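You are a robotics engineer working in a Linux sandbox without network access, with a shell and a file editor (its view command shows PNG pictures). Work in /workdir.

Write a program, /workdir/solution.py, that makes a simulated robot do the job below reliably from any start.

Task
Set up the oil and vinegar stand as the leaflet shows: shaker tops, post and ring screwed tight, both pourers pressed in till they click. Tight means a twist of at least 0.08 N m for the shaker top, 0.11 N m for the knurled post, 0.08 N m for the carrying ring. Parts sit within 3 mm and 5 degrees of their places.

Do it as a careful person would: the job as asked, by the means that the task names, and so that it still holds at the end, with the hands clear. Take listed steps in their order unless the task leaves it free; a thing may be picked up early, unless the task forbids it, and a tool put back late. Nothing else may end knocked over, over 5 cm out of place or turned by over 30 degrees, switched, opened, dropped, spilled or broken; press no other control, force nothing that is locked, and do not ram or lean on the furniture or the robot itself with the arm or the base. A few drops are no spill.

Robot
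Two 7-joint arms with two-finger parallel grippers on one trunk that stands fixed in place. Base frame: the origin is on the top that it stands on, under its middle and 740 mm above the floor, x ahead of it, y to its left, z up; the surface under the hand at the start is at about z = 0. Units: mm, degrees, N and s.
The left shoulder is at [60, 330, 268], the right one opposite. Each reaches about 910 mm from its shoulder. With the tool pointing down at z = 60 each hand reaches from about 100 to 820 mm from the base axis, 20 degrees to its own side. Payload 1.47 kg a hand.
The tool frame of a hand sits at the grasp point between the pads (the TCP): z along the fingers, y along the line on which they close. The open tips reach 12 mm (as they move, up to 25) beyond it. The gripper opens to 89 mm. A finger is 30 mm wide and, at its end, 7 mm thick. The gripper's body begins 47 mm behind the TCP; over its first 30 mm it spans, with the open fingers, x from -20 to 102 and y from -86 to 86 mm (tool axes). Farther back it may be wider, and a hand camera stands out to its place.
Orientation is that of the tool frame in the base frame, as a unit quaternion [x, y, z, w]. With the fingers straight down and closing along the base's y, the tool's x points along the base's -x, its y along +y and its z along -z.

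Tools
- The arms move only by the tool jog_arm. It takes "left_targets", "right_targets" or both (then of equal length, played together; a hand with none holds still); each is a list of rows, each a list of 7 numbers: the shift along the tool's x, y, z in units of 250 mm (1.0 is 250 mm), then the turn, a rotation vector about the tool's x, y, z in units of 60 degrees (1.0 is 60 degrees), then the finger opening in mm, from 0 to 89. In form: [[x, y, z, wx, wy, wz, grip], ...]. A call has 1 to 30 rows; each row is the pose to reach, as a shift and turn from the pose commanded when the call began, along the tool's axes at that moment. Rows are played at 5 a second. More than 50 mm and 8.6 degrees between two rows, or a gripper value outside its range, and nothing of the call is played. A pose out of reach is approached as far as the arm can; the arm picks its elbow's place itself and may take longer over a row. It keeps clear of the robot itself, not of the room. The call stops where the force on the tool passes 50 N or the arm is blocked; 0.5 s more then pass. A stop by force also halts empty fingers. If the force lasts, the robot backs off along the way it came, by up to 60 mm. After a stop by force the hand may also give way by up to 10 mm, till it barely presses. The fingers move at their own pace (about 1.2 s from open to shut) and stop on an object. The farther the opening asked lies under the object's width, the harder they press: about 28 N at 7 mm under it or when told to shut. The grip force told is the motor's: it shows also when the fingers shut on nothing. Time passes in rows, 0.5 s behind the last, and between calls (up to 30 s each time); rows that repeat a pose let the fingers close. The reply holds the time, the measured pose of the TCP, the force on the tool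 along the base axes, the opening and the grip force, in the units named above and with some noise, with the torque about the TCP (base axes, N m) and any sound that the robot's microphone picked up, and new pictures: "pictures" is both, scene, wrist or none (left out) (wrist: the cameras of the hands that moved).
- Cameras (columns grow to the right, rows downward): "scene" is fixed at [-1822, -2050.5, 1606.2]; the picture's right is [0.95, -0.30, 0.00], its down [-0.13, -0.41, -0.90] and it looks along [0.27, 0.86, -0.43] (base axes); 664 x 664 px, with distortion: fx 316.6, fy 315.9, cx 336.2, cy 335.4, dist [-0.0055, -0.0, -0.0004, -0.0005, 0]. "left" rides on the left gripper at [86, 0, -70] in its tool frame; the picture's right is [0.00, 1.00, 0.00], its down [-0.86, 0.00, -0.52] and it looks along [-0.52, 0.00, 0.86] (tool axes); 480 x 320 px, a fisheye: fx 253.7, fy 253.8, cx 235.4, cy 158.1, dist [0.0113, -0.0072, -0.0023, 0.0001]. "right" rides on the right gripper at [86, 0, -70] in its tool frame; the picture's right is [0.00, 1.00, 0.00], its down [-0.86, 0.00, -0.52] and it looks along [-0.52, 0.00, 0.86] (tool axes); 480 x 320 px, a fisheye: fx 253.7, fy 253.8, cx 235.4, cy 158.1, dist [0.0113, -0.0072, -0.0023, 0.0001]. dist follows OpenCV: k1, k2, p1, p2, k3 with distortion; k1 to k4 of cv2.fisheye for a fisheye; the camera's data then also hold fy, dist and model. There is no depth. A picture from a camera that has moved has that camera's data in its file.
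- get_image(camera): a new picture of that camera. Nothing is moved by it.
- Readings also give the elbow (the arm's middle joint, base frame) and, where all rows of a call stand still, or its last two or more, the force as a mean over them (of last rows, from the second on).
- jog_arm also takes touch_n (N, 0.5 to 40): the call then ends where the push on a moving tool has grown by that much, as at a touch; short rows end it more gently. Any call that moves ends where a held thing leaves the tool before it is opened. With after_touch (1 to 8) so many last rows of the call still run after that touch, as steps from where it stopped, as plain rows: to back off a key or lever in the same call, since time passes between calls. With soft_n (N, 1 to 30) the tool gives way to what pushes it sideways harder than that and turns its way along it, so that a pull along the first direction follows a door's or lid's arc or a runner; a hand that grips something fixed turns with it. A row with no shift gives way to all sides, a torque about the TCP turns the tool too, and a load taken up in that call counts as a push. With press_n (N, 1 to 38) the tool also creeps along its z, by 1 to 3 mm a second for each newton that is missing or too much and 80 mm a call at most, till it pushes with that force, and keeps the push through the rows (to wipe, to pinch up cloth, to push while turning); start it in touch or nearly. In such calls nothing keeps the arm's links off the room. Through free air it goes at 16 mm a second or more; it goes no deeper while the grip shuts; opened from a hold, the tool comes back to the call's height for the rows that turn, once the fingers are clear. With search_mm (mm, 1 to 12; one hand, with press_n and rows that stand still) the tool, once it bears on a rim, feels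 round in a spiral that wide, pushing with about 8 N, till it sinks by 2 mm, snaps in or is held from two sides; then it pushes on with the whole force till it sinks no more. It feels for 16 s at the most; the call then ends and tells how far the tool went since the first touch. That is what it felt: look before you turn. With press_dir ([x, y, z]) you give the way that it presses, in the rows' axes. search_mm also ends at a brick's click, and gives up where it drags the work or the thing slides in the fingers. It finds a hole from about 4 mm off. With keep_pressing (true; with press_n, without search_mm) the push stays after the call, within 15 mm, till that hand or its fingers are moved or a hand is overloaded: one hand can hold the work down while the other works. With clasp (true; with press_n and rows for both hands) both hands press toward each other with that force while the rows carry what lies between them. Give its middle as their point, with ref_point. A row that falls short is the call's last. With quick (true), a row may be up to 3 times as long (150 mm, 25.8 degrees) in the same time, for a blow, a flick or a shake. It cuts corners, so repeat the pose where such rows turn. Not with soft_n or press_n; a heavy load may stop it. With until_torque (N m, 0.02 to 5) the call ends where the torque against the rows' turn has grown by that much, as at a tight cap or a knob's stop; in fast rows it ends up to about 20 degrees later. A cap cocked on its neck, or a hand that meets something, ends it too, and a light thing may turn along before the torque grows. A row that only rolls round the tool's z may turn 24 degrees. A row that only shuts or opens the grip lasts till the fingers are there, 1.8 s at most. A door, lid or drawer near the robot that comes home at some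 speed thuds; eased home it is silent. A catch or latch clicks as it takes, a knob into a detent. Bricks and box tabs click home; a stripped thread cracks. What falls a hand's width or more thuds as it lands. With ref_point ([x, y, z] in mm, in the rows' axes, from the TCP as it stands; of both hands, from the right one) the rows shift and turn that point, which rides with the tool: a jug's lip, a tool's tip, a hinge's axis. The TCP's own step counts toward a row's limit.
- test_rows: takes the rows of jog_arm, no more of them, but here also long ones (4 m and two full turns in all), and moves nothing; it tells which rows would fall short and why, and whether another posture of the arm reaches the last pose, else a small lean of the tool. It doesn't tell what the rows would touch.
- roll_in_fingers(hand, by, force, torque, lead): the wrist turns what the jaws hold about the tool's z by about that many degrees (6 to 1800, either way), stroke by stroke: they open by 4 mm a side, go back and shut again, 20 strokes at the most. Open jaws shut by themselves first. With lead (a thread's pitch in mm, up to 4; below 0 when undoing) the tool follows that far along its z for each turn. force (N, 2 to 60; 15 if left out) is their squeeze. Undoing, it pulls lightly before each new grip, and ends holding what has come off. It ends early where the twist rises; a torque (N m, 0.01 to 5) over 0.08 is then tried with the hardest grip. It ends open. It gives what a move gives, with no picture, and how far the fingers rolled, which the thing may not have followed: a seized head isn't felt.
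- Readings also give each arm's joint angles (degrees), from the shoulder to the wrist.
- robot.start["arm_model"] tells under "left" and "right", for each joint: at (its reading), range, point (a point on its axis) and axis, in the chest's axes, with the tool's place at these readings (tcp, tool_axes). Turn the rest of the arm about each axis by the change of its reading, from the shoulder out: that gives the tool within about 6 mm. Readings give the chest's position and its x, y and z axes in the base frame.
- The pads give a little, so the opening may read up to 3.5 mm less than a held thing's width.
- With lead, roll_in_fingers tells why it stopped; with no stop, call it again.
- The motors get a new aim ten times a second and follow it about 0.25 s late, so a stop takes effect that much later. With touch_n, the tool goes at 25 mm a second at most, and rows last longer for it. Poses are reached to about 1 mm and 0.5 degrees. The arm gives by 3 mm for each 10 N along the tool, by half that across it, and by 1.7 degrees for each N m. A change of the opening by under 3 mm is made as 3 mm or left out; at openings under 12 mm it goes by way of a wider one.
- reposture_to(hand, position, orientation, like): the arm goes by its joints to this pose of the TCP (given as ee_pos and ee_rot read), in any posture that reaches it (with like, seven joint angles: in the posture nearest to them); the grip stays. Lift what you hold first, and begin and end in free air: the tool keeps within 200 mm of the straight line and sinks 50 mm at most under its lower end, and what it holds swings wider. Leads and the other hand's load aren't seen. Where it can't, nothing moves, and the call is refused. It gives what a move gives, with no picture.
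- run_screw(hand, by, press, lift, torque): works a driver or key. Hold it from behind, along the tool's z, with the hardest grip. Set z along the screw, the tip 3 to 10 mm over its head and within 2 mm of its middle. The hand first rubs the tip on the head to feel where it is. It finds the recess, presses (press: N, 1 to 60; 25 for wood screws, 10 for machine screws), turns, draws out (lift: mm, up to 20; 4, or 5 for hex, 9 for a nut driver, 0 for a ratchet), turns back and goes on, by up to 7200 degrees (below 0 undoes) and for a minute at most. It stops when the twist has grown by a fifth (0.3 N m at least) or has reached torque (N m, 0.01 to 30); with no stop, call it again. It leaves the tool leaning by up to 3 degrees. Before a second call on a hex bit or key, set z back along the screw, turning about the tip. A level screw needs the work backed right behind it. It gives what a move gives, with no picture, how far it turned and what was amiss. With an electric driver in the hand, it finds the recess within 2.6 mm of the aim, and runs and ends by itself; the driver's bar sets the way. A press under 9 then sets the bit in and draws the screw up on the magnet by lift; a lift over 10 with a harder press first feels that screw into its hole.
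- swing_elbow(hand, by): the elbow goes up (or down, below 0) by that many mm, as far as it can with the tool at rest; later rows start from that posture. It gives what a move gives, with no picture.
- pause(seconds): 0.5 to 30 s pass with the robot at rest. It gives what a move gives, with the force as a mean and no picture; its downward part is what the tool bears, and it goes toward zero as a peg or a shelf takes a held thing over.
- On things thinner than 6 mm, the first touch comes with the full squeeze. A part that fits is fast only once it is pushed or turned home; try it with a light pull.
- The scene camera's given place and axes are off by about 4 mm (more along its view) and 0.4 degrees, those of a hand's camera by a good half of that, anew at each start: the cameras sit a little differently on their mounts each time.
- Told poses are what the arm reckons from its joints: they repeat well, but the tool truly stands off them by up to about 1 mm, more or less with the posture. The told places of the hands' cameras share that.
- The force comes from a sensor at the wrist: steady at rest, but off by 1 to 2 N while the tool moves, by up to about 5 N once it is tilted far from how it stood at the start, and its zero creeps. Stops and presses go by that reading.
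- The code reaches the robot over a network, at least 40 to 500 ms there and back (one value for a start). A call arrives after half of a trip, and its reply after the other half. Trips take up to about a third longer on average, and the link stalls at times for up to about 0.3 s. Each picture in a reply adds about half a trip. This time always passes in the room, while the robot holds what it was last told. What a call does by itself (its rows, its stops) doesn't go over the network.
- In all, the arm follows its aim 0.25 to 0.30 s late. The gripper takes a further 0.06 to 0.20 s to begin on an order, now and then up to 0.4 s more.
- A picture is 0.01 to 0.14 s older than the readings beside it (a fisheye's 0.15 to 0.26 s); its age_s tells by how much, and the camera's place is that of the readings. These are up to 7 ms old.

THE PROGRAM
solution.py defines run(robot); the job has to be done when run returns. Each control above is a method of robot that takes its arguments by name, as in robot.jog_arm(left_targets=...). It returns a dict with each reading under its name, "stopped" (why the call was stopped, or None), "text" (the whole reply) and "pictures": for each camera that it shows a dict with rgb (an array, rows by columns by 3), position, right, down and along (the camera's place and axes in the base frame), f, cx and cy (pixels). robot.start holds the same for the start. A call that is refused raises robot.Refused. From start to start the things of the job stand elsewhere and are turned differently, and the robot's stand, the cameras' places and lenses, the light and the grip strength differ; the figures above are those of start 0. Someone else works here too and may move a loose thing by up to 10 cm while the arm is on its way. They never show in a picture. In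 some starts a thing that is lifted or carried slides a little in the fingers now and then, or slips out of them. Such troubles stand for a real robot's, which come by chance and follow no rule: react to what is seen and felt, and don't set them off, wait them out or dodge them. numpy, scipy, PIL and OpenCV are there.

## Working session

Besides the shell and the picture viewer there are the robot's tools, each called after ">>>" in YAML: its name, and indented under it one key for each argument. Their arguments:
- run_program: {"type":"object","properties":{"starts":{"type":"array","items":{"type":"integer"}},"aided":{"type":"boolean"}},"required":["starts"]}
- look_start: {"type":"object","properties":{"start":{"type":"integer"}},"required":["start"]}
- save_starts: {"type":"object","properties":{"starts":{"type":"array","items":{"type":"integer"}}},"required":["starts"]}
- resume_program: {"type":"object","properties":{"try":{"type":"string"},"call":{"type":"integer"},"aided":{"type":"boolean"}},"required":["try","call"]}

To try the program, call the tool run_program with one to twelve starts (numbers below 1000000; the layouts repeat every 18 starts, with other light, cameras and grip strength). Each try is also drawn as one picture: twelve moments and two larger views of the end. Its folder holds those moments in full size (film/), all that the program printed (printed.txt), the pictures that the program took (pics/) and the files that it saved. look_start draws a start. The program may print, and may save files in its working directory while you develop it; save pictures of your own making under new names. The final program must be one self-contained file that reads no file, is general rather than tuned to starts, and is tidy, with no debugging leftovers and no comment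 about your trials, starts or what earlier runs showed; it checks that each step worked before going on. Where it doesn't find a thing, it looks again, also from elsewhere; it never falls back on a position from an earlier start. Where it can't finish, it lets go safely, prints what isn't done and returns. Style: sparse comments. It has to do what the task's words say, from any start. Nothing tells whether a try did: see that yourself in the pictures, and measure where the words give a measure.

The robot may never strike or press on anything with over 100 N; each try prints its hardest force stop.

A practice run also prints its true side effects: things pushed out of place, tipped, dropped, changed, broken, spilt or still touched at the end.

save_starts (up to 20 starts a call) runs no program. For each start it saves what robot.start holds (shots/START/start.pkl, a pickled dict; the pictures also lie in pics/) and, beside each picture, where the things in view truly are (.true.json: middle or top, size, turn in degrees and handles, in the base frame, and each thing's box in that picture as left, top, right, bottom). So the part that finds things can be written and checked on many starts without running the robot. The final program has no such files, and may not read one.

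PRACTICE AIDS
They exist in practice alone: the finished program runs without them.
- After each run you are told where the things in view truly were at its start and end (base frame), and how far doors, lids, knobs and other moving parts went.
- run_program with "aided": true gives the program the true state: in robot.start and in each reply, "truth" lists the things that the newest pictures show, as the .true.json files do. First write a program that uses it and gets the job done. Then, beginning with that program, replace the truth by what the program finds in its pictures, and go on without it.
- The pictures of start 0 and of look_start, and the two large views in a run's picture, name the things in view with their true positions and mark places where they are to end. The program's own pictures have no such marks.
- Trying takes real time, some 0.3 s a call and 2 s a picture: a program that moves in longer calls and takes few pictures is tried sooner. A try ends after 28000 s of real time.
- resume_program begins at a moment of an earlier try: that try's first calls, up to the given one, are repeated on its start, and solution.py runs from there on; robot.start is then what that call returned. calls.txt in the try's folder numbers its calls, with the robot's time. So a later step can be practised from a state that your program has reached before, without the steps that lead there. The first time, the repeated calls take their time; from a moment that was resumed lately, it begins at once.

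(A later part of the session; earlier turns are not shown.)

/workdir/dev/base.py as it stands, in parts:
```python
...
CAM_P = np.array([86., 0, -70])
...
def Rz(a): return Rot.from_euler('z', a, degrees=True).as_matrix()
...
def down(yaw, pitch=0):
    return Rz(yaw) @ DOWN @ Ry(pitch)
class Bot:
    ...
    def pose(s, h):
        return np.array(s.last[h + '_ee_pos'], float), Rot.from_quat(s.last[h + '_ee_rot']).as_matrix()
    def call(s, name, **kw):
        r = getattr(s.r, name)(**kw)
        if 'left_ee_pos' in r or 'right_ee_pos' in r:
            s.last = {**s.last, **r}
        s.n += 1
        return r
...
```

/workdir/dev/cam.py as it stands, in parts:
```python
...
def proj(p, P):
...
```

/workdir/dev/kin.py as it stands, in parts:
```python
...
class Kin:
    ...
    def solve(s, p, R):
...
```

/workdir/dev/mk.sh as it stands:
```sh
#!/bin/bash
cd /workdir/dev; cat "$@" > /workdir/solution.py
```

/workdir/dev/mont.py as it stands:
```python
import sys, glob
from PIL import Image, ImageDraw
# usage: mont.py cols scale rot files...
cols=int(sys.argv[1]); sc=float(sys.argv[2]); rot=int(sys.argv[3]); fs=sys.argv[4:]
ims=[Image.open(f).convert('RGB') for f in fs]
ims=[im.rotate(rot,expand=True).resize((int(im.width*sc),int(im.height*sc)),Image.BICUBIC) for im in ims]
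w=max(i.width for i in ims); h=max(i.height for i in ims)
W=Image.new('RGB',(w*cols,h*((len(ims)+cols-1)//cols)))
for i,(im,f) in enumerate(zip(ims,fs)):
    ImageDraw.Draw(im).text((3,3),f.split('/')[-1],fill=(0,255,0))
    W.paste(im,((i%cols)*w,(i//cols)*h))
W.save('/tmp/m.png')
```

```bash
cd /workdir/runs; cat $(ls -d 0* | tail -1)/printed.txt | head -c 6000
```

```text
RP right [300, -450, 330] [-26.46 -41.44   0.   135.33  -0.    86.12 -26.48] [ True] -> [300.1, -450.1, 329.5] [-25.2, -41.6, -0.9, 135.5, -0.7, 86.0, -25.9] None 3.0
clock: 3.0
left_ee_pos: [376.7, 106.4, 311.1]
left_ee_rot: [0.001, 1.0, 0.0, 0.0]
left_wrist_force: [0.0, -0.1, 0.1]
left_wrist_torque: [0.01, 0.0, 0.0]
left_width: 88.8
left_finger_force: 0.1
left_joint angles: [44.7, -18.0, -8.1, 121.3, -2.6, 76.5, -142.5]
left_elbow: [35.9, 363.8, 563.1]
right_ee_pos: [300.1, -450.1, 329.5]
right_ee_rot: [1.0, 0.001, 0.001, 0.001]
right_wrist_force: [0.0, 0.1, 0.0]
right_wrist_torque: [-0.02, 0.0, 0.0]
right_width: 88.8
right_finger_force: 0.1
right_joint angles: [-25.2, -41.6, -0.9, 135.5, -0.7, 86.0, -25.9]
right_elbow: [-80.9, -265.0, 522.1]
chest position: [-0.0, -0.2, 268.2]
chest axes: [[1.0, 0.0, 0.0], [0.0, 1.0, 0.0], [0.0, 0.0, 1.0]]
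RP left [305, 50, 300] [ 48.76 -20.81   0.   125.83   0.    74.98  48.8 ] [ True] -> [305.0, 49.7, 299.9] [45.0, -20.7, 3.3, 125.7, 1.1, 75.0, 47.7] None 4.5
jog [0, 0, 0] (0, 0, 0) [305.2, 49.7, 300.0] [-179.89   -0.11   -0.23] [45.0, -20.7, 3.3, 125.7, 1.0, 75.0, 47.6] 8.2
clock: 8.2
left_ee_pos: [305.2, 49.7, 300.0]
left_ee_rot: [1.0, -0.002, 0.001, -0.001]
left_wrist_force: [0.3, 0.0, 0.2]
left_mean force: [0.38, 0.02, 0.06]
left_wrist_torque: [0.0, 0.06, 0.0]
left_width: 88.8
left_finger_force: 0.0
left_joint angles: [45.0, -20.7, 3.3, 125.7, 1.0, 75.0, 47.6]
left_elbow: [19.0, 367.0, 561.0]
right_ee_pos: [300.2, -450.0, 329.6]
right_ee_rot: [1.0, 0.002, 0.001, 0.002]
right_wrist_force: [0.0, 0.2, -0.1]
right_mean force: [-0.05, 0.22, -0.08]
right_wrist_torque: [-0.04, 0.0, -0.01]
right_width: 88.8
right_finger_force: 0.0
right_joint angles: [-25.1, -41.6, -0.9, 135.4, -0.7, 86.0, -26.0]
right_elbow: [-80.9, -265.0, 522.1]
left joints allow a turn about the tool's z of: [290.0, -170.0]
chest position: [-0.0, -0.2, 268.2]
chest axes: [[1.0, 0.0, 0.0], [0.0, 1.0, 0.0], [0.0, 0.0, 1.0]]
jog [0, 0, 0] (0, 0, 0) [305.2, 49.8, 300.0] [-179.89   -0.11   -0.23] [45.0, -20.7, 3.3, 125.7, 1.0, 75.0, 47.6] 9.8
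jog [0, 0, 150] (0, 0, 0) [305.3, 50.0, 149.6] [-179.77    0.     -0.23] [43.8, -12.3, 5.0, 143.8, 1.2, 48.7, 47.6] 11.2
jog [0, 0, 0] (0, 0, 0) [305.2, 50.2, 149.7] [-179.89   -0.11   -0.23] [43.8, -12.5, 5.0, 143.9, 1.2, 48.6, 47.6] 12.0
jog [0, 0, 0] (0, 0, 0) [305.2, 50.2, 149.8] [-179.89   -0.11   -0.23] [43.8, -12.5, 5.0, 143.9, 1.2, 48.6, 47.6] 13.5
jog [0.3, 0, 0] (0, 0, 0) [305.2, 50.2, 149.8] [-179.89   -0.11   -0.23] [43.8, -12.5, 5.0, 143.9, 1.2, 48.6, 47.6] 14.3
jog [0.3, 0, 0] (0, 0, 0) [305.2, 50.2, 149.8] [-179.89   -0.11   -0.23] [43.8, -12.5, 5.0, 143.9, 1.2, 48.6, 47.6] 15.1
jog [0.3, 0, 0] (0, 0, 0) [305.2, 50.2, 149.8] [-179.89   -0.11   -0.23] [43.8, -12.5, 5.0, 143.9, 1.2, 48.6, 47.6] 15.9
jog [0.3, 0, 0] (0, 0, 0) [306.1, 49.5, 149.8] [-179.89   -0.11   -0.23] [43.8, -12.2, 5.0, 143.7, 1.2, 48.6, 47.6] 16.6
jog [0.3, 0, 0] (0, 0, 0) [306.7, 50.3, 149.5] [-179.89   -0.11   -0.23] [43.7, -12.3, 4.9, 143.7, 1.2, 48.5, 47.5] 17.4
jog [-0.3, 0, 0] (0, 0, 0) [306.6, 50.3, 149.5] [-179.89   -0.11   -0.23] [43.7, -12.3, 4.9, 143.7, 1.2, 48.5, 47.5] 18.2
jog [-0.3, 0, 0] (0, 0, 0) [305.9, 49.6, 150.0] [-179.89   -0.11   -0.23] [43.8, -12.2, 5.0, 143.7, 1.2, 48.5, 47.6] 19.0
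jog [-0.3, 0, 0] (0, 0, 0) [305.3, 50.1, 149.5] [-179.89   -0.11   -0.23] [43.8, -12.4, 5.0, 143.9, 1.2, 48.5, 47.6] 19.8
jog [-0.3, 0, 0] (0, 0, 0) [305.3, 50.1, 149.6] [-179.89   -0.11   -0.23] [43.8, -12.4, 5.0, 143.9, 1.2, 48.5, 47.6] 20.5
jog [-0.3, 0, 0] (0, 0, 0) [305.3, 50.1, 149.5] [-179.89   -0.11   -0.23] [43.8, -12.4, 5.0, 143.9, 1.2, 48.5, 47.6] 21.3
jog [0, 0.3, 0] (0, 0, 0) [305.3, 50.1, 149.6] [-179.89   -0.11   -0.23] [43.8, -12.4, 5.0, 143.9, 1.2, 48.5, 47.6] 22.1
jog [0, 0.3, 0] (0, 0, 0) [304.5, 49.2, 149.7] [-179.89   -0.11   -0.23] [43.9, -12.4, 5.1, 143.9, 1.2, 48.5, 47.8] 22.9
jog [0, 0.3, 0] (0, 0, 0) [304.6, 49.3, 149.7] [-179.89   -0.11   -0.23] [43.9, -12.4, 5.1, 143.9, 1.2, 48.5, 47.8] 23.6
jog [0, 0.3, 0] (0, 0, 0) [305.2, 48.7, 149.8] [-179.89   -0.11   -0.23] [43.8, -12.2, 5.1, 143.7, 1.2, 48.5, 47.8] 24.4
jog [0, -0.3, 0] (0, 0, 0) [305.2, 48.7, 149.8] [-179.89   -0.11   -0.23] [43.8, -12.2, 5.1, 143.7, 1.2, 48.5, 47.8] 25.2
jog [0, -0.3, 0] (0, 0, 0) [304.7, 49.3, 149.7] [-179.89   -0.11   -0.23] [43.9, -12.4, 5.1, 143.9, 1.2, 48.5, 47.8] 26.0
jog [0, -0.3, 0] (0, 0, 0) [304.8, 49.3, 149.7] [-179.89   -0.11   -0.23] [43.9, -12.4, 5.1, 143.9, 1.2, 48.5, 47.8] 26.7
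jog [0, -0.3, 0] (0, 0, 0) [305.5, 50.2, 149.4] [-179.89   -0.11   -0.23] [43.8, -12.4, 5.0, 143.9, 1.2, 48.5, 47.6] 27.5
jog [50, 0, 0] (0, 0, 0) [356.0, 50.3, 149.6] [-179.89    0.     -0.23] [41.0, -5.7, 2.4, 137.0, 0.1, 48.7, 43.1] 29.1
jog [-50, 0, 0] (0, 0, 0) [305.0, 50.1, 149.5] [-179.88   -0.23   -0.34] [46.7, -12.4, 2.2, 144.0, 0.3, 48.4, 48.3] 30.7
jog [0, 50, 0] (0, 0, 0) [304.8, -0.4, 149.9] [-179.77   -0.11   -0.34] [48.2, -4.9, 5.3, 136.2, 0.3, 48.8, 53.0] 32.2
jog [0, -50, 0] (0, 0, 0) [305.0, 50.3, 149.5] [-179.89   -0.11   -0.23] [45.9, -12.5, 2.9, 144.0, 0.7, 48.5, 48.1] 33.8
jog [0, 0, -150] (0, 0, 0) [304.6, 50.4, 299.4] [-179.89   -0.11   -0.23] [44.7, -21.0, 3.6, 126.0, 1.2, 74.9, 47.5] 35.2
jog [0, 0, 0] [0, 0, 100] [304.9, 50.3, 299.8] [-179.82   -0.15  -99.98] [60.3, -21.4, -9.7, 126.0, -3.7, 74.9, -47.9] 36.8
jog [0, 0, 0] [0, 0, -200] [305.3, 50.5, 299.8] [180.     0.   100.23] [30.4, -21.6, 15.3, 125.7, 5.9, 75.4, 143.4] 39.4
jog [0, 0, 0] [0, 0, 100] [304.9, 50.2, 300.0] [-179.89    0.     -0.11] [46.4, -20.7, 2.1, 125.7, 0.7, 75.1, 48.0] 40.9
RP left [305, 50, 300] [ 48.76 -20.81   0.   125.83   0.    74.98  48.8 ] [ True] -> [304.9, 50.2, 299.9] [46.3, -20.7, 2.1, 125.7, 0.7, 75.1, 48.1] None 0.8
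RP left [450, 250, 330] [ 11.53 -15.75   0.   116.48   0.    79.27 -78.43] [ True] -> [450.3, 250.7, 330.5] [12.6, -15.7, -1.0, 116.3, -0.1, 79.4, -78.5] None 3.2
RP left [305, 50, 300] [ 32.44   8.26   0.    99.57  23.92 110.57  33.09] [ True] -> [
```

```bash
cd /workdir/dev; cat > t3.py <<'EOF'
from cam import *
D='/workdir/runs/004_start3/'
outs=[]
for n in ['a_plinth0','a_plinth1','c_post0','b_oil0']:
    p=pickle.load(open(D+n+'.pkl','rb')); print(p['position'])
    im=cv2.resize(p['rgb'],None,fx=4,fy=4,interpolation=cv2.INTER_CUBIC)
    def W(P): P=np.array(P,float); return np.stack([305+P[...,1],50-P[...,0],P[...,2]],-1)
    def dr(P,c=(255,0,0)):
        for u in (proj(p,W(P))+.5)*4-.5: cv2.circle(im,(int(round(u[0])),int(round(u[1]))),1,c,-1)
    t=np.linspace(0,2*np.pi,40,endpoint=False)
    def circ(x,y,r,z): return np.stack([x+r*np.cos(t),y+r*np.sin(t),z+0*t],-1)
    def rect(x,y,a,b,z,n=10):
        s=np.linspace(-1,1,n); o=np.ones(n)
        return np.concatenate([np.stack([x+a*u,y+b*v,z*o],-1) for u,v in((s,o),(s,-o),(o,s),(-o,s))])
    dr(rect(0,0,100,70,14)); dr(rect(0,0,100,70,0),(0,255,255))
    for sx in(-1,1):
        dr(circ(58*sx,30,27,40)); dr(circ(58*sx,30,24.5,40));dr(circ(58*sx,30,27,14),(0,255,255))
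        dr(rect(46*sx,-36,20.5,20.5,34));dr(rect(46*sx,-36,18.5,18.5,34)); dr(rect(46*sx,-36,20.5,20.5,14),(0,255,255))
    dr(circ(0,12,4,24)[::3])
    c=((proj(p,W([0,0,20]))+.5)*4).astype(int); x0=np.clip(c[0]-480,0,1920-960); y0=np.clip(c[1]-380,0,1280-760)
    outs.append(im[y0:y0+760,x0:x0+960])
cv2.imwrite('/tmp/m.png',np.vstack([np.hstack(outs[:2]),np.hstack(outs[2:])])[::-1,::-1,::-1])
EOF
python3 t3.py
```

```text
[304.6  50.3 240.6]
[166.7  50.9 215.3]
[ 359.3 -142.3  275.6]
[209.1 269.1 222.6]
```

View /tmp/m.png

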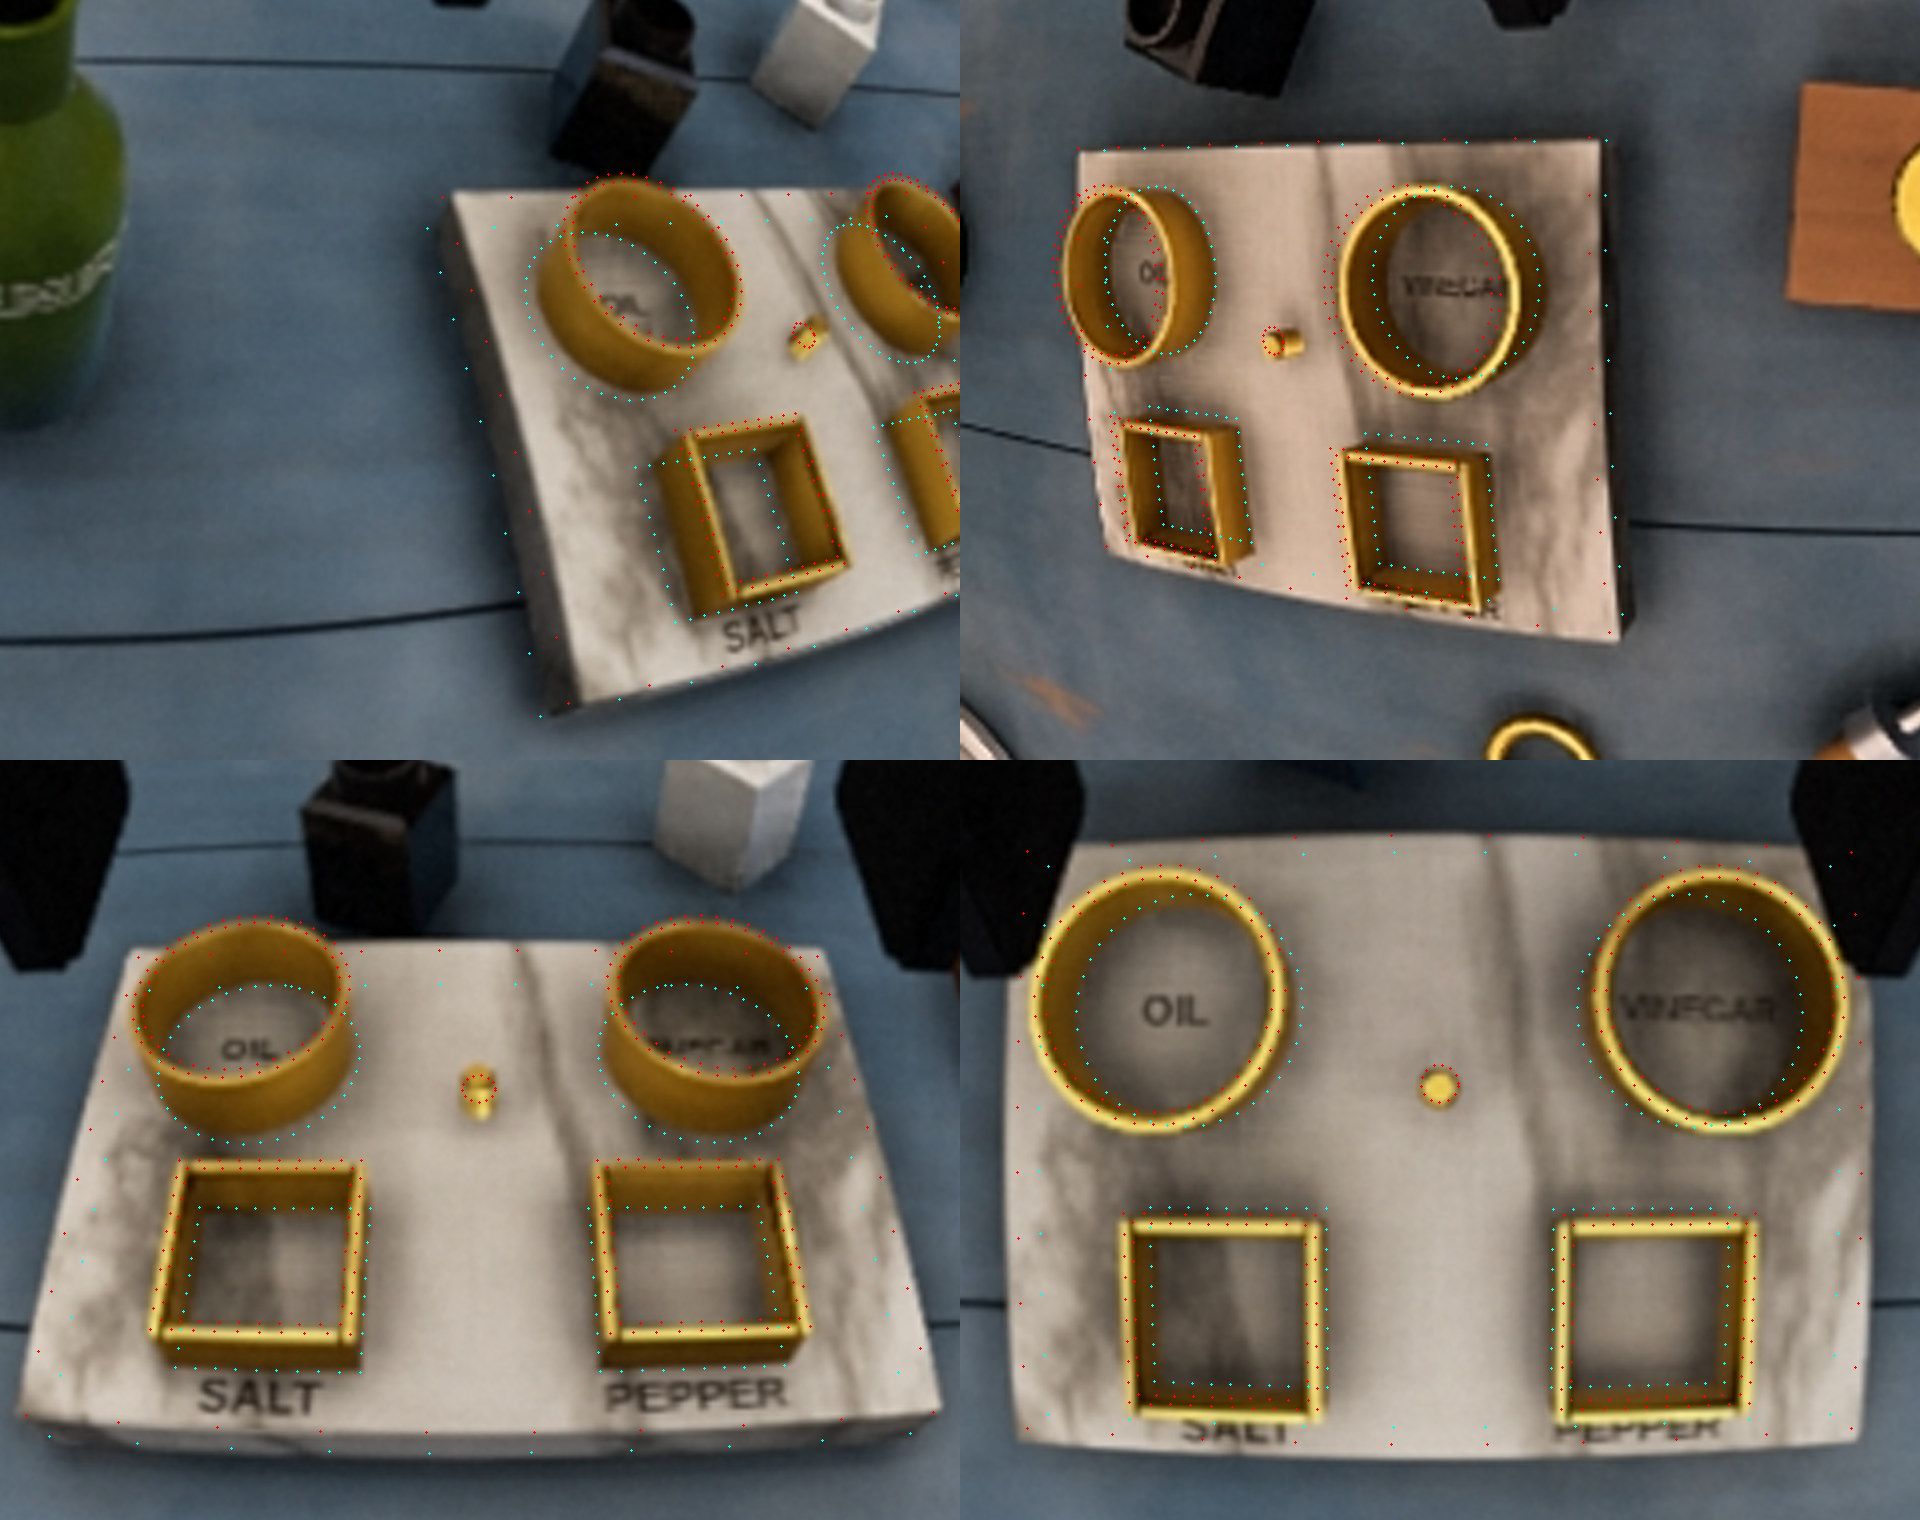

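```bash
cd /workdir/dev; cat > ex.py <<'EOF'
class X(Bot):
    def __init__(s, robot):
        super().__init__(robot)
        s.K = {h: Kin(ST3, h) for h in ('left', 'right')}
        s.cmd = {h: s.pose(h) for h in ('left', 'right')}
    def rep(s, h, tag, r):
        L = s.last
        extra = {k: v for k, v in r.items() if not k.startswith(('left_', 'right_', 'chest', 'left joints', 'right joints')) and k not in ('text', 'pictures', 'truth', 'clock', 'stopped')}
        R = s.pose(h)[1]
        print(s.n, tag, L[h + '_ee_pos'], 'z', np.round(R[:, 2], 3), 'yaw %.1f' % np.degrees(np.arctan2(-R[0, 1], R[1, 1])), 'w', L[h + '_width'], L[h + '_finger_force'], 'F', L[h + '_wrist_force'], 'T', L[h + '_wrist_torque'], r['stopped'] or '', extra or '', 't', L['clock'])
    def rp(s, h, p, R):
        q, ok = s.K[h].solve(p, R)
        r = s.call('reposture_to', hand=h, position=list(map(float, p)), orientation=list(Rot.from_matrix(R).as_quat()), like=list(q[0]))
        s.cmd[h] = (np.array(p, float), R); s.rep(h, 'rp', r)
    def go(s, h, p=None, R=None, grip=None, step=40., astep=8., hold=0, d=None, tag='go', **kw):
        p0, R0 = s.cmd[h]
        p = p0 if p is None else np.asarray(p, float); R = R0 if R is None else R
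        if d is not None: p = p + d
        if grip is not None: s.grip[h] = float(grip)
        dd = R0.T @ (p - p0); w = Rot.from_matrix(R0.T @ R).as_rotvec(degrees=True)
        n = max(1, int(np.ceil(max(np.linalg.norm(dd) / step, np.linalg.norm(w) / astep))))
        rows = [[*(dd * k / n / 250), *(w * k / n / 60), s.grip[h]] for k in range(1, n + 1)]
        rows += [rows[-1]] * hold
        r = s.call('jog_arm', **{h + '_targets': [[float(x) for x in a] for a in rows]}, **{'pictures': 'none', **kw})
        s.cmd[h] = s.pose(h) if r['stopped'] or 'press_n' in kw or 'soft_n' in kw else (p, R)
        s.rep(h, tag, r)
        return r
    def roll(s, h, **kw):
        r = s.call('roll_in_fingers', hand=h, **kw); s.cmd[h] = s.pose(h); s.grip[h] = s.last[h + '_width']; s.rep(h, 'roll %s' % kw, r); return r
    def snap(s, h, name, show=()):
        r = s.call('get_image', camera=h); p = r['pictures'][h]
        p['tcp'] = s.pose(h)
        pickle.dump(p, open(name + '.pkl', 'wb')); cv2.imwrite(name + '.png', p['rgb'][..., ::-1])
        for t in r.get('truth', []):
            if any(k in t['name'] for k in show): print('   ', name, {k: v for k, v in t.items() if k != 'size'})
    def see(s, h, target, dist, az, el):
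        R = down(az, -(90 - el - 31.1))
        c = np.asarray(target, float) - R @ np.array([-0.5165, 0, 0.8564]) * dist
        return c - R @ CAM_P, R
ST3 = pickle.load(open('/workdir/shots/3/start.pkl', 'rb'))
EOF
cat > e1.py <<'EOF'
def run(robot):
    b = X(robot)
    h = 'right'
    b.rp('left', [300, 330, 330], down(180))
    for (x, y, yaw, tx, ty) in ((440, -34, 135, 268, 96), (413, 78, 157, 268, 4)):
        b.rp(h, [x, y, 250], down(yaw))
        b.go(h, [x, y, 100], grip=55); b.snap(h, 'a%d' % yaw, ['shaker'])
        b.go(h, [x, y, 51], step=15, hold=2)
        b.go(h, grip=20)
        b.go(h, [x, y, 120]); b.snap(h, 'b%d' % yaw, ['salt', 'pepp'])
        b.go(h, [tx, ty, 125], down(180), hold=2); b.snap(h, 'c%d' % yaw, ['salt', 'pepp'])
        b.go(h, [tx, ty, 95], hold=2)
        b.go(h, [tx, ty, 60], step=3, touch_n=4)
        b.snap(h, 'd%d' % yaw, ['salt', 'pepp'])
        b.go(h, grip=46)
        b.go(h, [tx, ty, 250]); b.snap(h, 'e%d' % yaw, ['salt', 'pepp', 'plinth'])
    x, y, tx, ty = 126, -165, 268, 96
    b.rp(h, [x + 20, y + 20, 250], down(180))
    b.go(h, [x, y, 80], grip=50); b.snap(h, 'f', ['top'])
    b.go(h, [x, y, 28], step=15, hold=2)
    b.go(h, grip=20)
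    b.go(h, [x, y, 130]); b.snap(h, 'g', ['top'])
    b.go(h, [tx, ty, 130], hold=2)
    b.go(h, [tx, ty, 110], hold=2); b.snap(h, 'h', ['top'])
    b.go(h, [tx, ty, 80], step=1.5, touch_n=3); b.snap(h, 'i', ['top'])
    for i in range(3):
        r = b.roll(h, by=360, force=15, lead=3, torque=0.15); print(r['text'][-600:])
        b.snap(h, 'j%d' % i, ['top', 'salt'])
EOF
./mk.sh base.py kin.py ex.py e1.py; cat > last.sh <<'EOF'
#!/bin/bash
cd /workdir/runs; ls -d [0-9]* | sort -n | tail -1
EOF
chmod +x last.sh
```

```text
(no output)
```

>>> run_program:
  starts: [3]
  aided: true

```text
start 3: the program ran to its end; ended at 123 s after 49 calls; force stops 0; side effects: none; picture: runs/006_start3/film.png
truly, at the start (base frame, mm): salt shaker middle [440.0, -34.0, 29.0], turned 135.0 degrees; pepper shaker middle [413.0, 78.0, 29.0], turned 157.0 degrees; oil bottle middle [339.0, 270.0, 58.0], turned 158.0 degrees; vinegar bottle middle [395.0, 381.0, 58.0], turned -55.0 degrees; shaker top middle [126.0, -165.0, 9.0], turned -25.0 degrees; shaker top middle [212.0, -271.0, 9.0], turned -120.0 degrees; knurled post middle [358.0, -142.0, 75.0], turned -94.0 degrees; carrying ring middle [172.0, -12.0, 7.0], turned 73.0 degrees; pourer middle [542.0, -191.0, 11.0], turned -102.0 degrees; pourer middle [210.0, -130.0, 11.0], turned 128.0 degrees; fittings block middle [353.0, -202.0, 10.0], turned -94.0 degrees; marble plinth middle [305.0, 50.0, 20.0], turned -90.0 degrees; leaflet middle [636.0, 133.0, 133.0], turned -92.0 degrees
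truly, at the end (base frame, mm): salt shaker middle [269.0, 95.0, 49.0], turned -178.0 degrees; pepper shaker middle [269.0, 4.0, 49.0], turned -180.0 degrees; oil bottle middle [339.0, 270.0, 58.0], turned 158.0 degrees; vinegar bottle middle [395.0, 381.0, 58.0], turned -55.0 degrees; shaker top middle [269.0, 95.0, 77.0], turned 158.0 degrees; shaker top middle [212.0, -271.0, 9.0], turned -120.0 degrees; knurled post middle [358.0, -142.0, 75.0], turned -94.0 degrees; carrying ring middle [172.0, -12.0, 7.0], turned 73.0 degrees; pourer middle [542.0, -191.0, 11.0], turned -102.0 degrees; pourer middle [210.0, -130.0, 11.0], turned 128.0 degrees; marble plinth middle [305.0, 50.0, 20.0], turned -90.0 degrees; fittings block middle [353.0, -202.0, 10.0], turned -94.0 degrees; leaflet middle [636.0, 133.0, 133.0], turned -92.0 degrees
': [212.0, -271.0, 9.0], 'yaw': -120.0, 'tilt': 0, 'foot_top_z': [0.0, 17.0]}
46 roll {'by': 360, 'force': 15, 'lead': 3, 'torque': 0.15} [269.2, 95.0, 98.5] z [-0.    0.01 -1.  ] yaw -135.1 w 48.4 0.0 F [-0.3, 0.0, -0.1] T [0.01, -0.03, 0.0] the twist at the wrist rose to the torque asked for {'fingers rolled': 171.0, 'strokes': 3} t 109.6
-47.4, 0.1, 138.4, 0.2, 88.9, -0.2]
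left_elbow: [-120.0, 328.9, 504.8]
right_ee_pos: [269.2, 95.0, 98.5]
right_ee_rot: [0.924, 0.382, 0.0, -0.003]
right_wrist_force: [-0.3, 0.0, -0.1]
right_mean force: [-0.3, -0.07, -0.1]
right_wrist_torque: [0.01, -0.03, 0.0]
right_width: 48.4
right_finger_force: 0.0
right_joint angles: [171.6, -45.4, -99.7, 122.4, -52.9, 61.2, 55.3]
right_elbow: [280.2, -310.0, 468.1]
chest position: [-0.0, -0.2, 268.2]
chest axes: [[1.0, 0.0, 0.0], [0.0, 1.0, 0.0], [0.0, 0.0, 1.0]]
fingers rolled: 171.0
strokes: 3
stopped: the twist at the wrist rose to the torque asked for
    j1 {'name': 'salt shaker', 'centre': [269.0, 95.0, 49.0], 'yaw': -179.0, 'tilt': 0, 'foot_top_z': [20.0, 77.0]}
    j1 {'name': 'shaker top', 'centre': [269.0, 95.0, 77.0], 'yaw': 156.0, 'tilt': 0, 'foot_top_z': [68.0, 85.0]}
    j1 {'name': 'shaker top', 'centre': [212.0, -271.0, 9.0], 'yaw': -120.0, 'tilt': 0, 'foot_top_z': [0.0, 17.0]}
48 roll {'by': 360, 'force': 15, 'lead': 3, 'torque': 0.15} [269.4, 95.0, 98.4] z [-0.    0.01 -1.  ] yaw -143.9 w 48.9 0.0 F [-0.3, -0.2, -0.3] T [0.03, -0.04, 0.01] the twist at the wrist rose to the torque asked for {'fingers rolled': 1.0, 'strokes': 2} t 122.5
7.4, 0.1, 138.4, 0.2, 88.9, -0.2]
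left_elbow: [-120.0, 328.9, 504.8]
right_ee_pos: [269.4, 95.0, 98.4]
right_ee_rot: [0.951, 0.31, 0.0, -0.003]
right_wrist_force: [-0.3, -0.2, -0.3]
right_mean force: [-0.33, -0.18, -0.27]
right_wrist_torque: [0.03, -0.04, 0.01]
right_width: 48.9
right_finger_force: 0.0
right_joint angles: [172.0, -43.5, -100.8, 122.6, -51.2, 59.7, 63.0]
right_elbow: [274.1, -308.1, 474.0]
chest position: [-0.0, -0.2, 268.2]
chest axes: [[1.0, 0.0, 0.0], [0.0, 1.0, 0.0], [0.0, 0.0, 1.0]]
fingers rolled: 1.0
strokes: 2
stopped: the twist at the wrist rose to the torque asked for
    j2 {'name': 'salt shaker', 'centre': [269.0, 95.0, 49.0], 'yaw': -178.0, 'tilt': 0, 'foot_top_z': [20.0, 77.0]}
    j2 {'name': 'shaker top', 'centre': [269.0, 95.0, 77.0], 'yaw': 158.0, 'tilt': 0, 'foot_top_z': [68.0, 85.0]}
    j2 {'name': 'shaker top', 'centre': [212.0, -271.0, 9.0], 'yaw': -120.0, 'tilt': 0, 'foot_top_z': [0.0, 17.0]}
```

```bash
cd /workdir/runs/$(/workdir/dev/last.sh); head -c 9000 printed.txt;  python3 /workdir/dev/mont.py 4 1 180 [a-e]135.png [b-d]157.png [f-j]*.png
```

```text
1 rp [299.6, 330.5, 329.7] z [ 0. -0. -1.] yaw -179.8 w 88.8 0.1 F [0.1, 0.2, -0.1] T [-0.04, 0.02, 0.0]   t 3.5
2 rp [440.0, -33.6, 250.0] z [-0.  0. -1.] yaw 135.1 w 88.8 0.0 F [-0.2, 0.1, 0.0] T [-0.02, -0.04, -0.01]   t 8.6
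3 go [440.5, -34.4, 99.5] z [-0.  0. -1.] yaw 135.1 w 54.7 0.0 F [0.1, 0.1, 0.0] T [-0.02, 0.0, 0.01]   t 10.0
    a135 {'name': 'salt shaker', 'centre': [440.0, -34.0, 29.0], 'yaw': 135.0, 'tilt': 0, 'foot_top_z': [0.0, 57.0]}
    a135 {'name': 'pepper shaker', 'centre': [413.0, 78.0, 29.0], 'yaw': 157.0, 'tilt': 0, 'foot_top_z': [0.0, 57.0]}
    a135 {'name': 'shaker top', 'centre': [126.0, -165.0, 9.0], 'yaw': -25.0, 'tilt': 0, 'foot_top_z': [0.0, 17.0]}
    a135 {'name': 'shaker top', 'centre': [212.0, -271.0, 9.0], 'yaw': -120.0, 'tilt': 0, 'foot_top_z': [0.0, 17.0]}
5 go [439.8, -34.2, 51.2] z [-0.  0. -1.] yaw 135.1 w 54.7 0.0 F [-0.3, 0.2, -0.1] T [-0.03, -0.04, 0.0]   t 11.9
6 go [439.8, -34.2, 51.2] z [-0.  0. -1.] yaw 135.1 w 34.0 28.0 F [-0.1, 0.5, 0.2] T [-0.06, -0.03, 0.0]   t 13.4
7 go [439.4, -34.6, 120.1] z [-0.  0. -1.] yaw 135.1 w 34.0 27.6 F [-0.1, 0.5, -0.8] T [-0.06, -0.01, 0.0]   t 14.4
    b135 {'name': 'salt shaker', 'centre': [440.0, -35.0, 98.0], 'yaw': 135.0, 'tilt': 0, 'foot_top_z': [69.0, 126.0]}
    b135 {'name': 'pepper shaker', 'centre': [413.0, 78.0, 29.0], 'yaw': 157.0, 'tilt': 0, 'foot_top_z': [0.0, 57.0]}
9 go [267.9, 96.1, 125.0] z [ 0. -0. -1.] yaw 179.9 w 34.0 27.9 F [-0.2, 0.2, -1.0] T [-0.02, -0.02, 0.0]   t 16.7
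    c135 {'name': 'salt shaker', 'centre': [268.0, 96.0, 102.0], 'yaw': 180.0, 'tilt': 0, 'foot_top_z': [74.0, 131.0]}
    c135 {'name': 'pepper shaker', 'centre': [413.0, 78.0, 29.0], 'yaw': 157.0, 'tilt': 0, 'foot_top_z': [0.0, 57.0]}
11 go [268.0, 96.2, 95.1] z [ 0. -0. -1.] yaw 179.9 w 34.0 28.0 F [-0.1, -0.1, -0.9] T [0.01, -0.01, 0.01]   t 17.9
12 go [267.9, 95.4, 82.7] z [ 0. -0. -1.] yaw 179.9 w 34.0 28.0 F [-0.3, 0.1, -1.0] T [-0.01, -0.05, 0.0] stopped in row 6 (right hand): the force on the tool changed by as much as was asked; the commanded pose now lies on the row's line, as far along as the tool got {'stopped in row 6 (right hand)': "the force on the tool changed by as much as was asked; the commanded pose now lies on the row's line, as far along as the tool got"} t 19.8
    d135 {'name': 'salt shaker', 'centre': [268.0, 95.0, 60.0], 'yaw': 180.0, 'tilt': 0, 'foot_top_z': [31.0, 89.0]}
    d135 {'name': 'pepper shaker', 'centre': [413.0, 78.0, 29.0], 'yaw': 157.0, 'tilt': 0, 'foot_top_z': [0.0, 57.0]}
14 go [268.0, 95.4, 82.8] z [ 0. -0. -1.] yaw 179.9 w 46.1 0.0 F [-0.4, 0.1, -0.1] T [-0.01, -0.06, 0.0]   t 21.0
15 go [268.0, 95.8, 250.0] z [ 0. -0. -1.] yaw 179.9 w 46.1 0.1 F [-0.5, -0.1, -0.4] T [0.02, -0.06, 0.01]   t 22.6
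    e135 {'name': 'salt shaker', 'centre': [269.0, 95.0, 49.0], 'yaw': 180.0, 'tilt': 0, 'foot_top_z': [20.0, 77.0]}
    e135 {'name': 'pepper shaker', 'centre': [413.0, 78.0, 29.0], 'yaw': 157.0, 'tilt': 0, 'foot_top_z': [0.0, 57.0]}
    e135 {'name': 'marble plinth', 'centre': [305.0, 50.0, 20.0], 'yaw': -90.0, 'tilt': 0, 'foot_top_z': [0.0, 40.0]}
17 rp [411.9, 78.1, 250.1] z [-0.  0. -1.] yaw 156.9 w 46.1 0.1 F [-0.2, 0.1, -0.1] T [-0.02, -0.03, 0.0]   t 24.6
18 go [413.8, 78.2, 101.0] z [-0.  0. -1.] yaw 156.9 w 55.2 0.0 F [-0.1, 0.0, -0.3] T [0.0, -0.01, 0.0]   t 26.7
    a157 {'name': 'salt shaker', 'centre': [269.0, 95.0, 49.0], 'yaw': 180.0, 'tilt': 0, 'foot_top_z': [20.0, 77.0]}
    a157 {'name': 'pepper shaker', 'centre': [413.0, 78.0, 29.0], 'yaw': 157.0, 'tilt': 0, 'foot_top_z': [0.0, 57.0]}
    a157 {'name': 'shaker top', 'centre': [126.0, -165.0, 9.0], 'yaw': -25.0, 'tilt': 0, 'foot_top_z': [0.0, 17.0]}
    a157 {'name': 'shaker top', 'centre': [212.0, -271.0, 9.0], 'yaw': -120.0, 'tilt': 0, 'foot_top_z': [0.0, 17.0]}
20 go [413.3, 77.7, 51.4] z [-0.  0. -1.] yaw 156.9 w 55.2 0.1 F [-0.2, 0.1, -0.2] T [-0.02, -0.02, 0.01]   t 28.6
21 go [413.3, 77.8, 51.5] z [-0.  0. -1.] yaw 156.9 w 34.0 28.2 F [0.0, 0.2, 0.1] T [-0.02, -0.01, 0.01]   t 29.9
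22 go [412.7, 77.3, 119.7] z [-0. -0. -1.] yaw 156.9 w 34.0 27.9 F [0.4, 0.1, -1.0] T [0.01, 0.04, -0.01]   t 30.9
    b157 {'name': 'salt shaker', 'centre': [269.0, 95.0, 49.0], 'yaw': 180.0, 'tilt': 0, 'foot_top_z': [20.0, 77.0]}
    b157 {'name': 'pepper shaker', 'centre': [412.0, 78.0, 95.0], 'yaw': 157.0, 'tilt': 0, 'foot_top_z': [67.0, 124.0]}
24 go [267.9, 3.5, 125.3] z [ 0.  0. -1.] yaw -180.0 w 34.0 27.6 F [0.0, 0.0, -0.8] T [0.0, 0.0, 0.0]   t 33.0
    c157 {'name': 'salt shaker', 'centre': [269.0, 95.0, 49.0], 'yaw': 180.0, 'tilt': 0, 'foot_top_z': [20.0, 77.0]}
    c157 {'name': 'pepper shaker', 'centre': [267.0, 3.0, 98.0], 'yaw': 180.0, 'tilt': 1, 'foot_top_z': [69.0, 126.0]}
26 go [268.2, 4.0, 94.0] z [ 0.  0. -1.] yaw -180.0 w 34.0 28.0 F [0.0, 0.1, -1.0] T [-0.01, 0.0, 0.01]   t 35.0
27 go [268.6, 4.3, 79.0] z [ 0.  0. -1.] yaw -180.0 w 34.0 27.9 F [1.1, 1.3, -1.9] T [0.09, -0.07, 0.03] stopped in row 7 (right hand): the force on the tool changed by as much as was asked; the commanded pose now lies on the row's line, as far along as the tool got {'stopped in row 7 (right hand)': "the force on the tool changed by as much as was asked; the commanded pose now lies on the row's line, as far along as the tool got"} t 37.0
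    d157 {'name': 'salt shaker', 'centre': [269.0, 95.0, 49.0], 'yaw': 180.0, 'tilt': 0, 'foot_top_z': [20.0, 77.0]}
    d157 {'name': 'pepper shaker', 'centre': [268.0, 4.0, 52.0], 'yaw': 180.0, 'tilt': 1, 'foot_top_z': [23.0, 80.0]}
29 go [268.0, 3.5, 80.2] z [ 0.  0. -1.] yaw -180.0 w 46.1 0.0 F [-0.2, 0.1, -0.2] T [0.0, -0.02, 0.01]   t 38.3
30 go [267.8, 3.6, 251.4] z [ 0.  0. -1.] yaw -180.0 w 46.1 0.0 F [-0.3, 0.2, 0.2] T [-0.03, -0.04, 0.01]   t 39.9
    e157 {'name': 'salt shaker', 'centre': [269.0, 95.0, 49.0], 'yaw': 180.0, 'tilt': 0, 'foot_top_z': [20.0, 77.0]}
    e157 {'name': 'pepper shaker', 'centre': [269.0, 4.0, 49.0], 'yaw': -180.0, 'tilt': 0, 'foot_top_z': [20.0, 77.0]}
    e157 {'name': 'marble plinth', 'centre': [305.0, 50.0, 20.0], 'yaw': -90.0, 'tilt': 0, 'foot_top_z': [0.0, 40.0]}
32 rp [145.9, -145.0, 249.6] z [ 0.  0. -1.] yaw -179.9 w 46.1 0.1 F [0.1, 0.1, -0.3] T [-0.01, 0.03, 0.01]   t 41.5
33 go [125.6, -164.7, 79.4] z [-0. -0. -1.] yaw -180.0 w 50.0 0.1 F [-0.1, 0.3, 0.0] T [-0.04, 0.0, 0.0]   t 44.3
    f {'name': 'shaker top', 'centre': [126.0, -165.0, 9.0], 'yaw': -25.0, 'tilt': 0, 'foot_top_z': [0.0, 17.0]}
    f {'name': 'shaker top', 'centre': [212.0, -271.0, 9.0], 'yaw': -120.0, 'tilt': 0, 'foot_top_z': [0.0, 17.0]}
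35 go [126.4, -165.0, 27.6] z [ 0.  0. -1.] yaw -180.0 w 50.0 0.2 F [-0.2, -0.1, -0.1] T [0.01, -0.03, 0.0]   t 46.1
36 go [126.3, -165.0, 27.7] z [ 0.  0. -1.] yaw -180.0 w 32.8 28.2 F [-0.4, -0.1, 0.1] T [0.02, -0.04, 0.0]   t 47.5
37 go [126.2, -165.4, 129.9] z [ 0.  0. -1.] yaw 179.9 w 32.8 27.8 F [-0.1, 0.2, -0.4] T [-0.02, -0.01, 0.0]   t 48.7
    g {'name': 'shaker top', 'centre': [126.0, -165.0, 111.0], 'yaw': -25.0, 'tilt': 0, 'foot_top_z': [102.0, 119.0]}
    g {'name': 'shaker top', 'centre': [212.0, -271.0, 9.0], 'yaw': -120.0, 'tilt': 0, 'foot_top_z': [0.0, 17.0]}
39 go [268.3, 95.7, 130.1] z [ 0.  0. -1.] yaw 179.9 w 32.8 28.0 F [-0.1, -0.1, -0.4] T [0.02, -0.01, 0.01]   t 51.3
40 go [267.6, 95.5, 109.7] z [ 0.  0. -1.] yaw -180.0 w 32.8 27.9 F [0.0, 0.1, -0.4] T [-0.02, 0.0, 0.0]   t 52.5
    h {'name': 'shaker top', 'centre': [267.0, 95.0, 90.0], 'yaw': -25.0, 'tilt': 0, 'foot_top_z': [82.0, 99.0]}
    h {'name': 'shaker top', 'centre': [212.0, -271.0, 9.0], 'yaw': -120.0, 'tilt': 0, 'foot_top_z': [0.0, 17.0]}
42 go [268.1, 95.5, 101.3] z [ 0. -0. -1.] yaw 179.9 w 32.8 27.4 F [0.2, -0.1, -1.2] T [0.0, -0.08, 0.0] stopped in row 8 (right hand): the force on the tool changed by as much as was asked; the commanded pose now lies on the row's line, as far along as the tool got {'stopped in row 8 (right hand)': "the force on the tool changed by as much as was asked; the commanded pose now lies on the row's line, as far along as the tool got"} t 54.7
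    i {'name': 'shaker top', 'centre': [268.0, 95.0, 82.0], 'yaw': -24.0, 'tilt': 1, 'foot_top_z': [73.0, 91.0]}
    i {'name': 'shaker top', 'centre': [212.0, -271.0, 9.0], 'yaw': -120.0, 'tilt': 0, 'foot_top_z': [0.0, 17.0]}
44 roll {'by': 360, 'force': 15, 'lead': 3, 'torque': 0.15} [268.7, 95.3, 99.8] z [ 0.  0. -1.] yaw -180.0 w 48.9 0.0 F [-0.2, -0.1, -0.2] T [0.01, -0.04, 0.0]  {'fingers rolled': 360.0, 'strokes': 3} t 83.5
dth: 88.8
left_finger_force: 0.0
left_joint angles: [-0.3, -47.4, 0.1, 138.4, 0.2, 88.9, -0.2]
left_elbow: [-120.0, 328.9, 504.8]
right_ee_pos: [268.7, 95.3, 99.8]
right_ee_rot: [1.0, 0.0, 0.001, -0.001]
right_wrist_force: [-0.2, -0.1, -0.2]
right_mean force: [-0.16, -0.03, -0.25]
right_wrist_torque: [0.01, -0.04, 0.0]
right_width: 48.9
right_finger_force: 0.0
right_joint angles: [174.4, -36.5, -104.9, 123.3, -44.5, 55.3, 95.2]
right_elbow: [249.1, -297.9, 496.1]
chest position: [-0.0, -0.2, 268.2]
chest 
```

View /tmp/m.png

```text
read_image /tmp/m.png failed: ret.returncode=1, ret.stderr=b'convert: the picture is 5120x4000 pixels; each side may be at most 4096\n'
```

```bash
cd /workdir/runs/$(/workdir/dev/last.sh); python3 /workdir/dev/mont.py 4 1 180 [a-e]135.png [b-d]157.png [f-i].png; python3 - <<'EOF'
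import re
s=open('/workdir/dev/ex.py').read()
s=s.replace("and k not in ('text', 'pictures', 'truth', 'clock', 'stopped')}","and k not in ('text', 'pictures', 'truth', 'clock', 'stopped') and not k.startswith('stopped')}")
s=s.replace("r['stopped'] or '', extra or '', 't', L['clock'])","(r['stopped'] or '')[:110], extra or '', 'q', np.round(L[h + '_joint angles']).astype(int), 't', L['clock'])")
s=s.replace("print('   ', name, {k: v for k, v in t.items() if k != 'size'})","print('   ', name, t['name'], t['centre'], t['yaw'], t['tilt'], t['foot_top_z'])")
open('/workdir/dev/ex.py','w').write(s)
EOF
```

```text
(no output)
```

View /tmp/m.png

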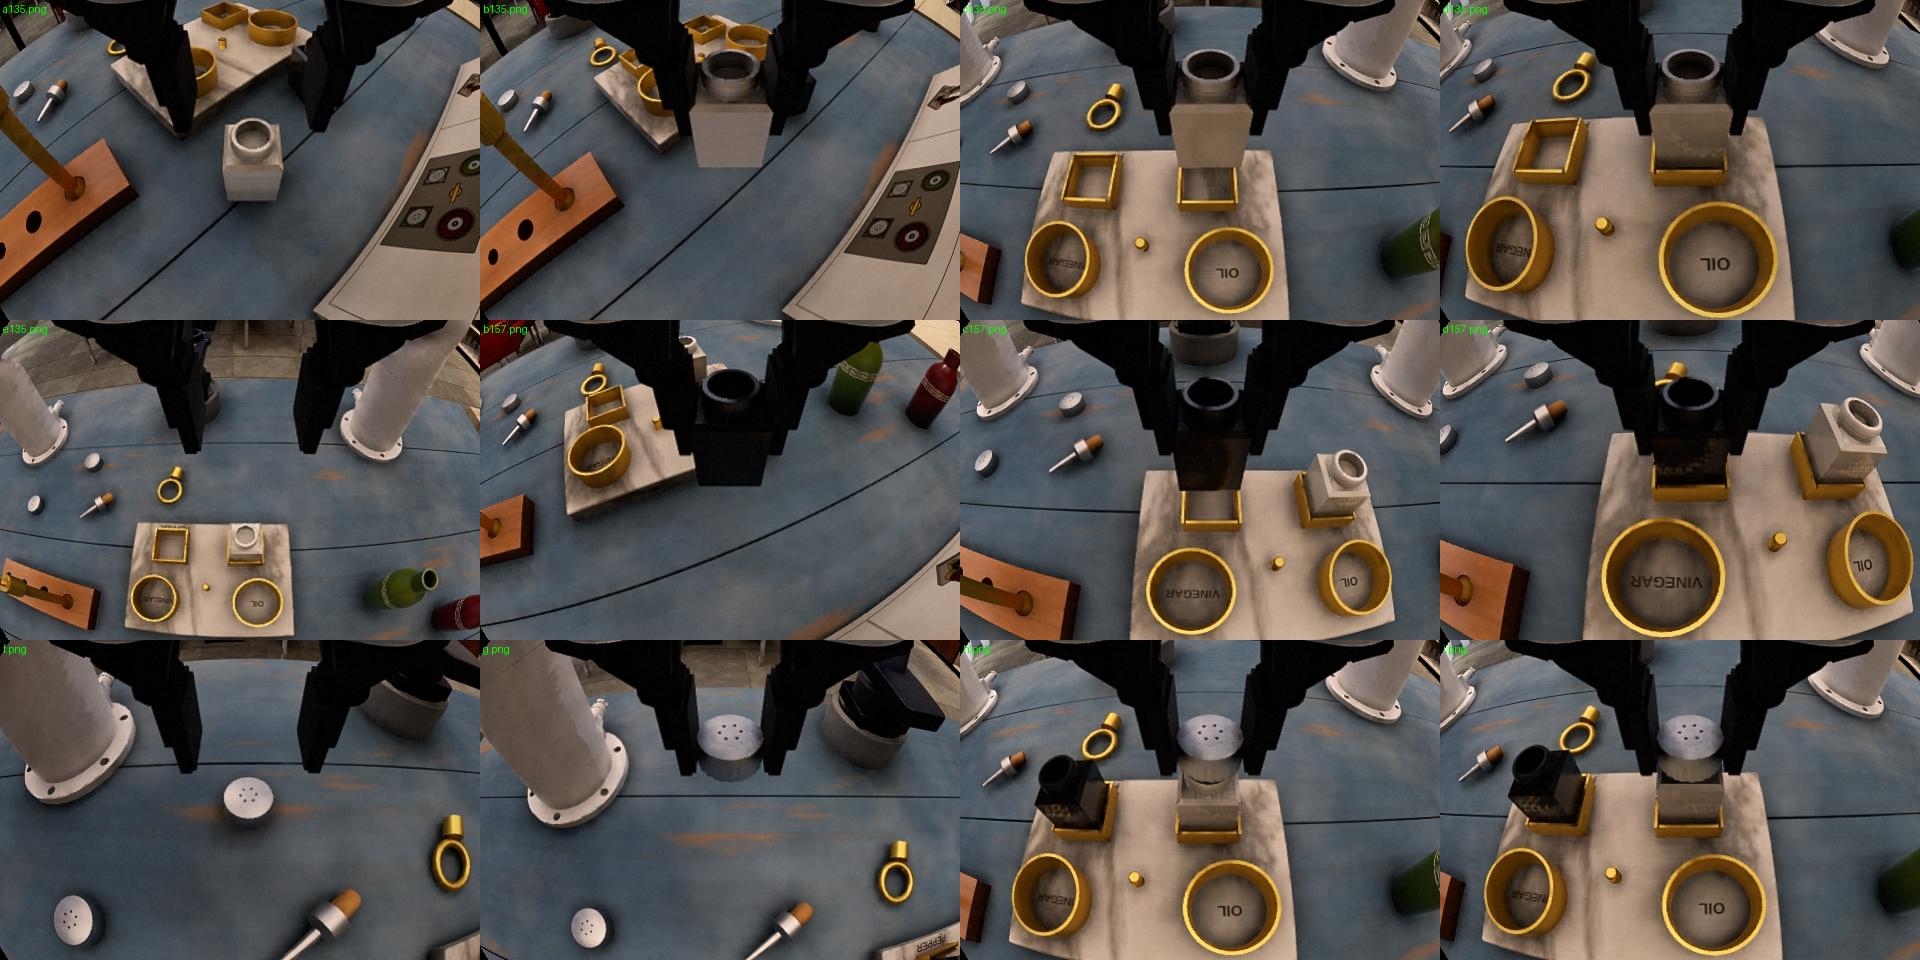

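```bash
cd /workdir/dev; cat > e1.py <<'EOF'
def run(robot):
    b = X(robot)
    h = 'right'
    b.go(h, d=[0, 0, 150], grip=45)
    x, y, tx, ty = 358, -142, 317, 50
    b.rp(h, [x, y, 260], down(180))
    b.go(h, [x, y, 185], hold=2); b.snap(h, 'a', ['post'])
    b.go(h, [x, y, 137], step=15, hold=2)
    b.go(h, grip=5)
    b.go(h, [x, y, 165], step=8)
    b.go(h, [x, y, 230], hold=2); b.snap(h, 'b', ['post'])
    b.go(h, [tx, ty, 230], hold=2)
    b.go(h, [tx, ty, 172], hold=2); b.snap(h, 'c', ['post'])
    b.go(h, [tx, ty, 150], step=1, touch_n=3); b.snap(h, 'd', ['post'])
    for i in range(6):
        b.go(h, R=b.cmd[h][1] @ Rz(20), press_n=4, until_torque=0.1, hold=1)
    b.snap(h, 'e', ['post'])
    for i in range(8):
        r = b.roll(h, by=360, force=15, lead=1.25, torque=0.2)
        b.snap(h, 'j%d' % i, ['post'])
        if r['stopped']: break
EOF
./mk.sh base.py kin.py ex.py e1.py
```

```text
(no output)
```

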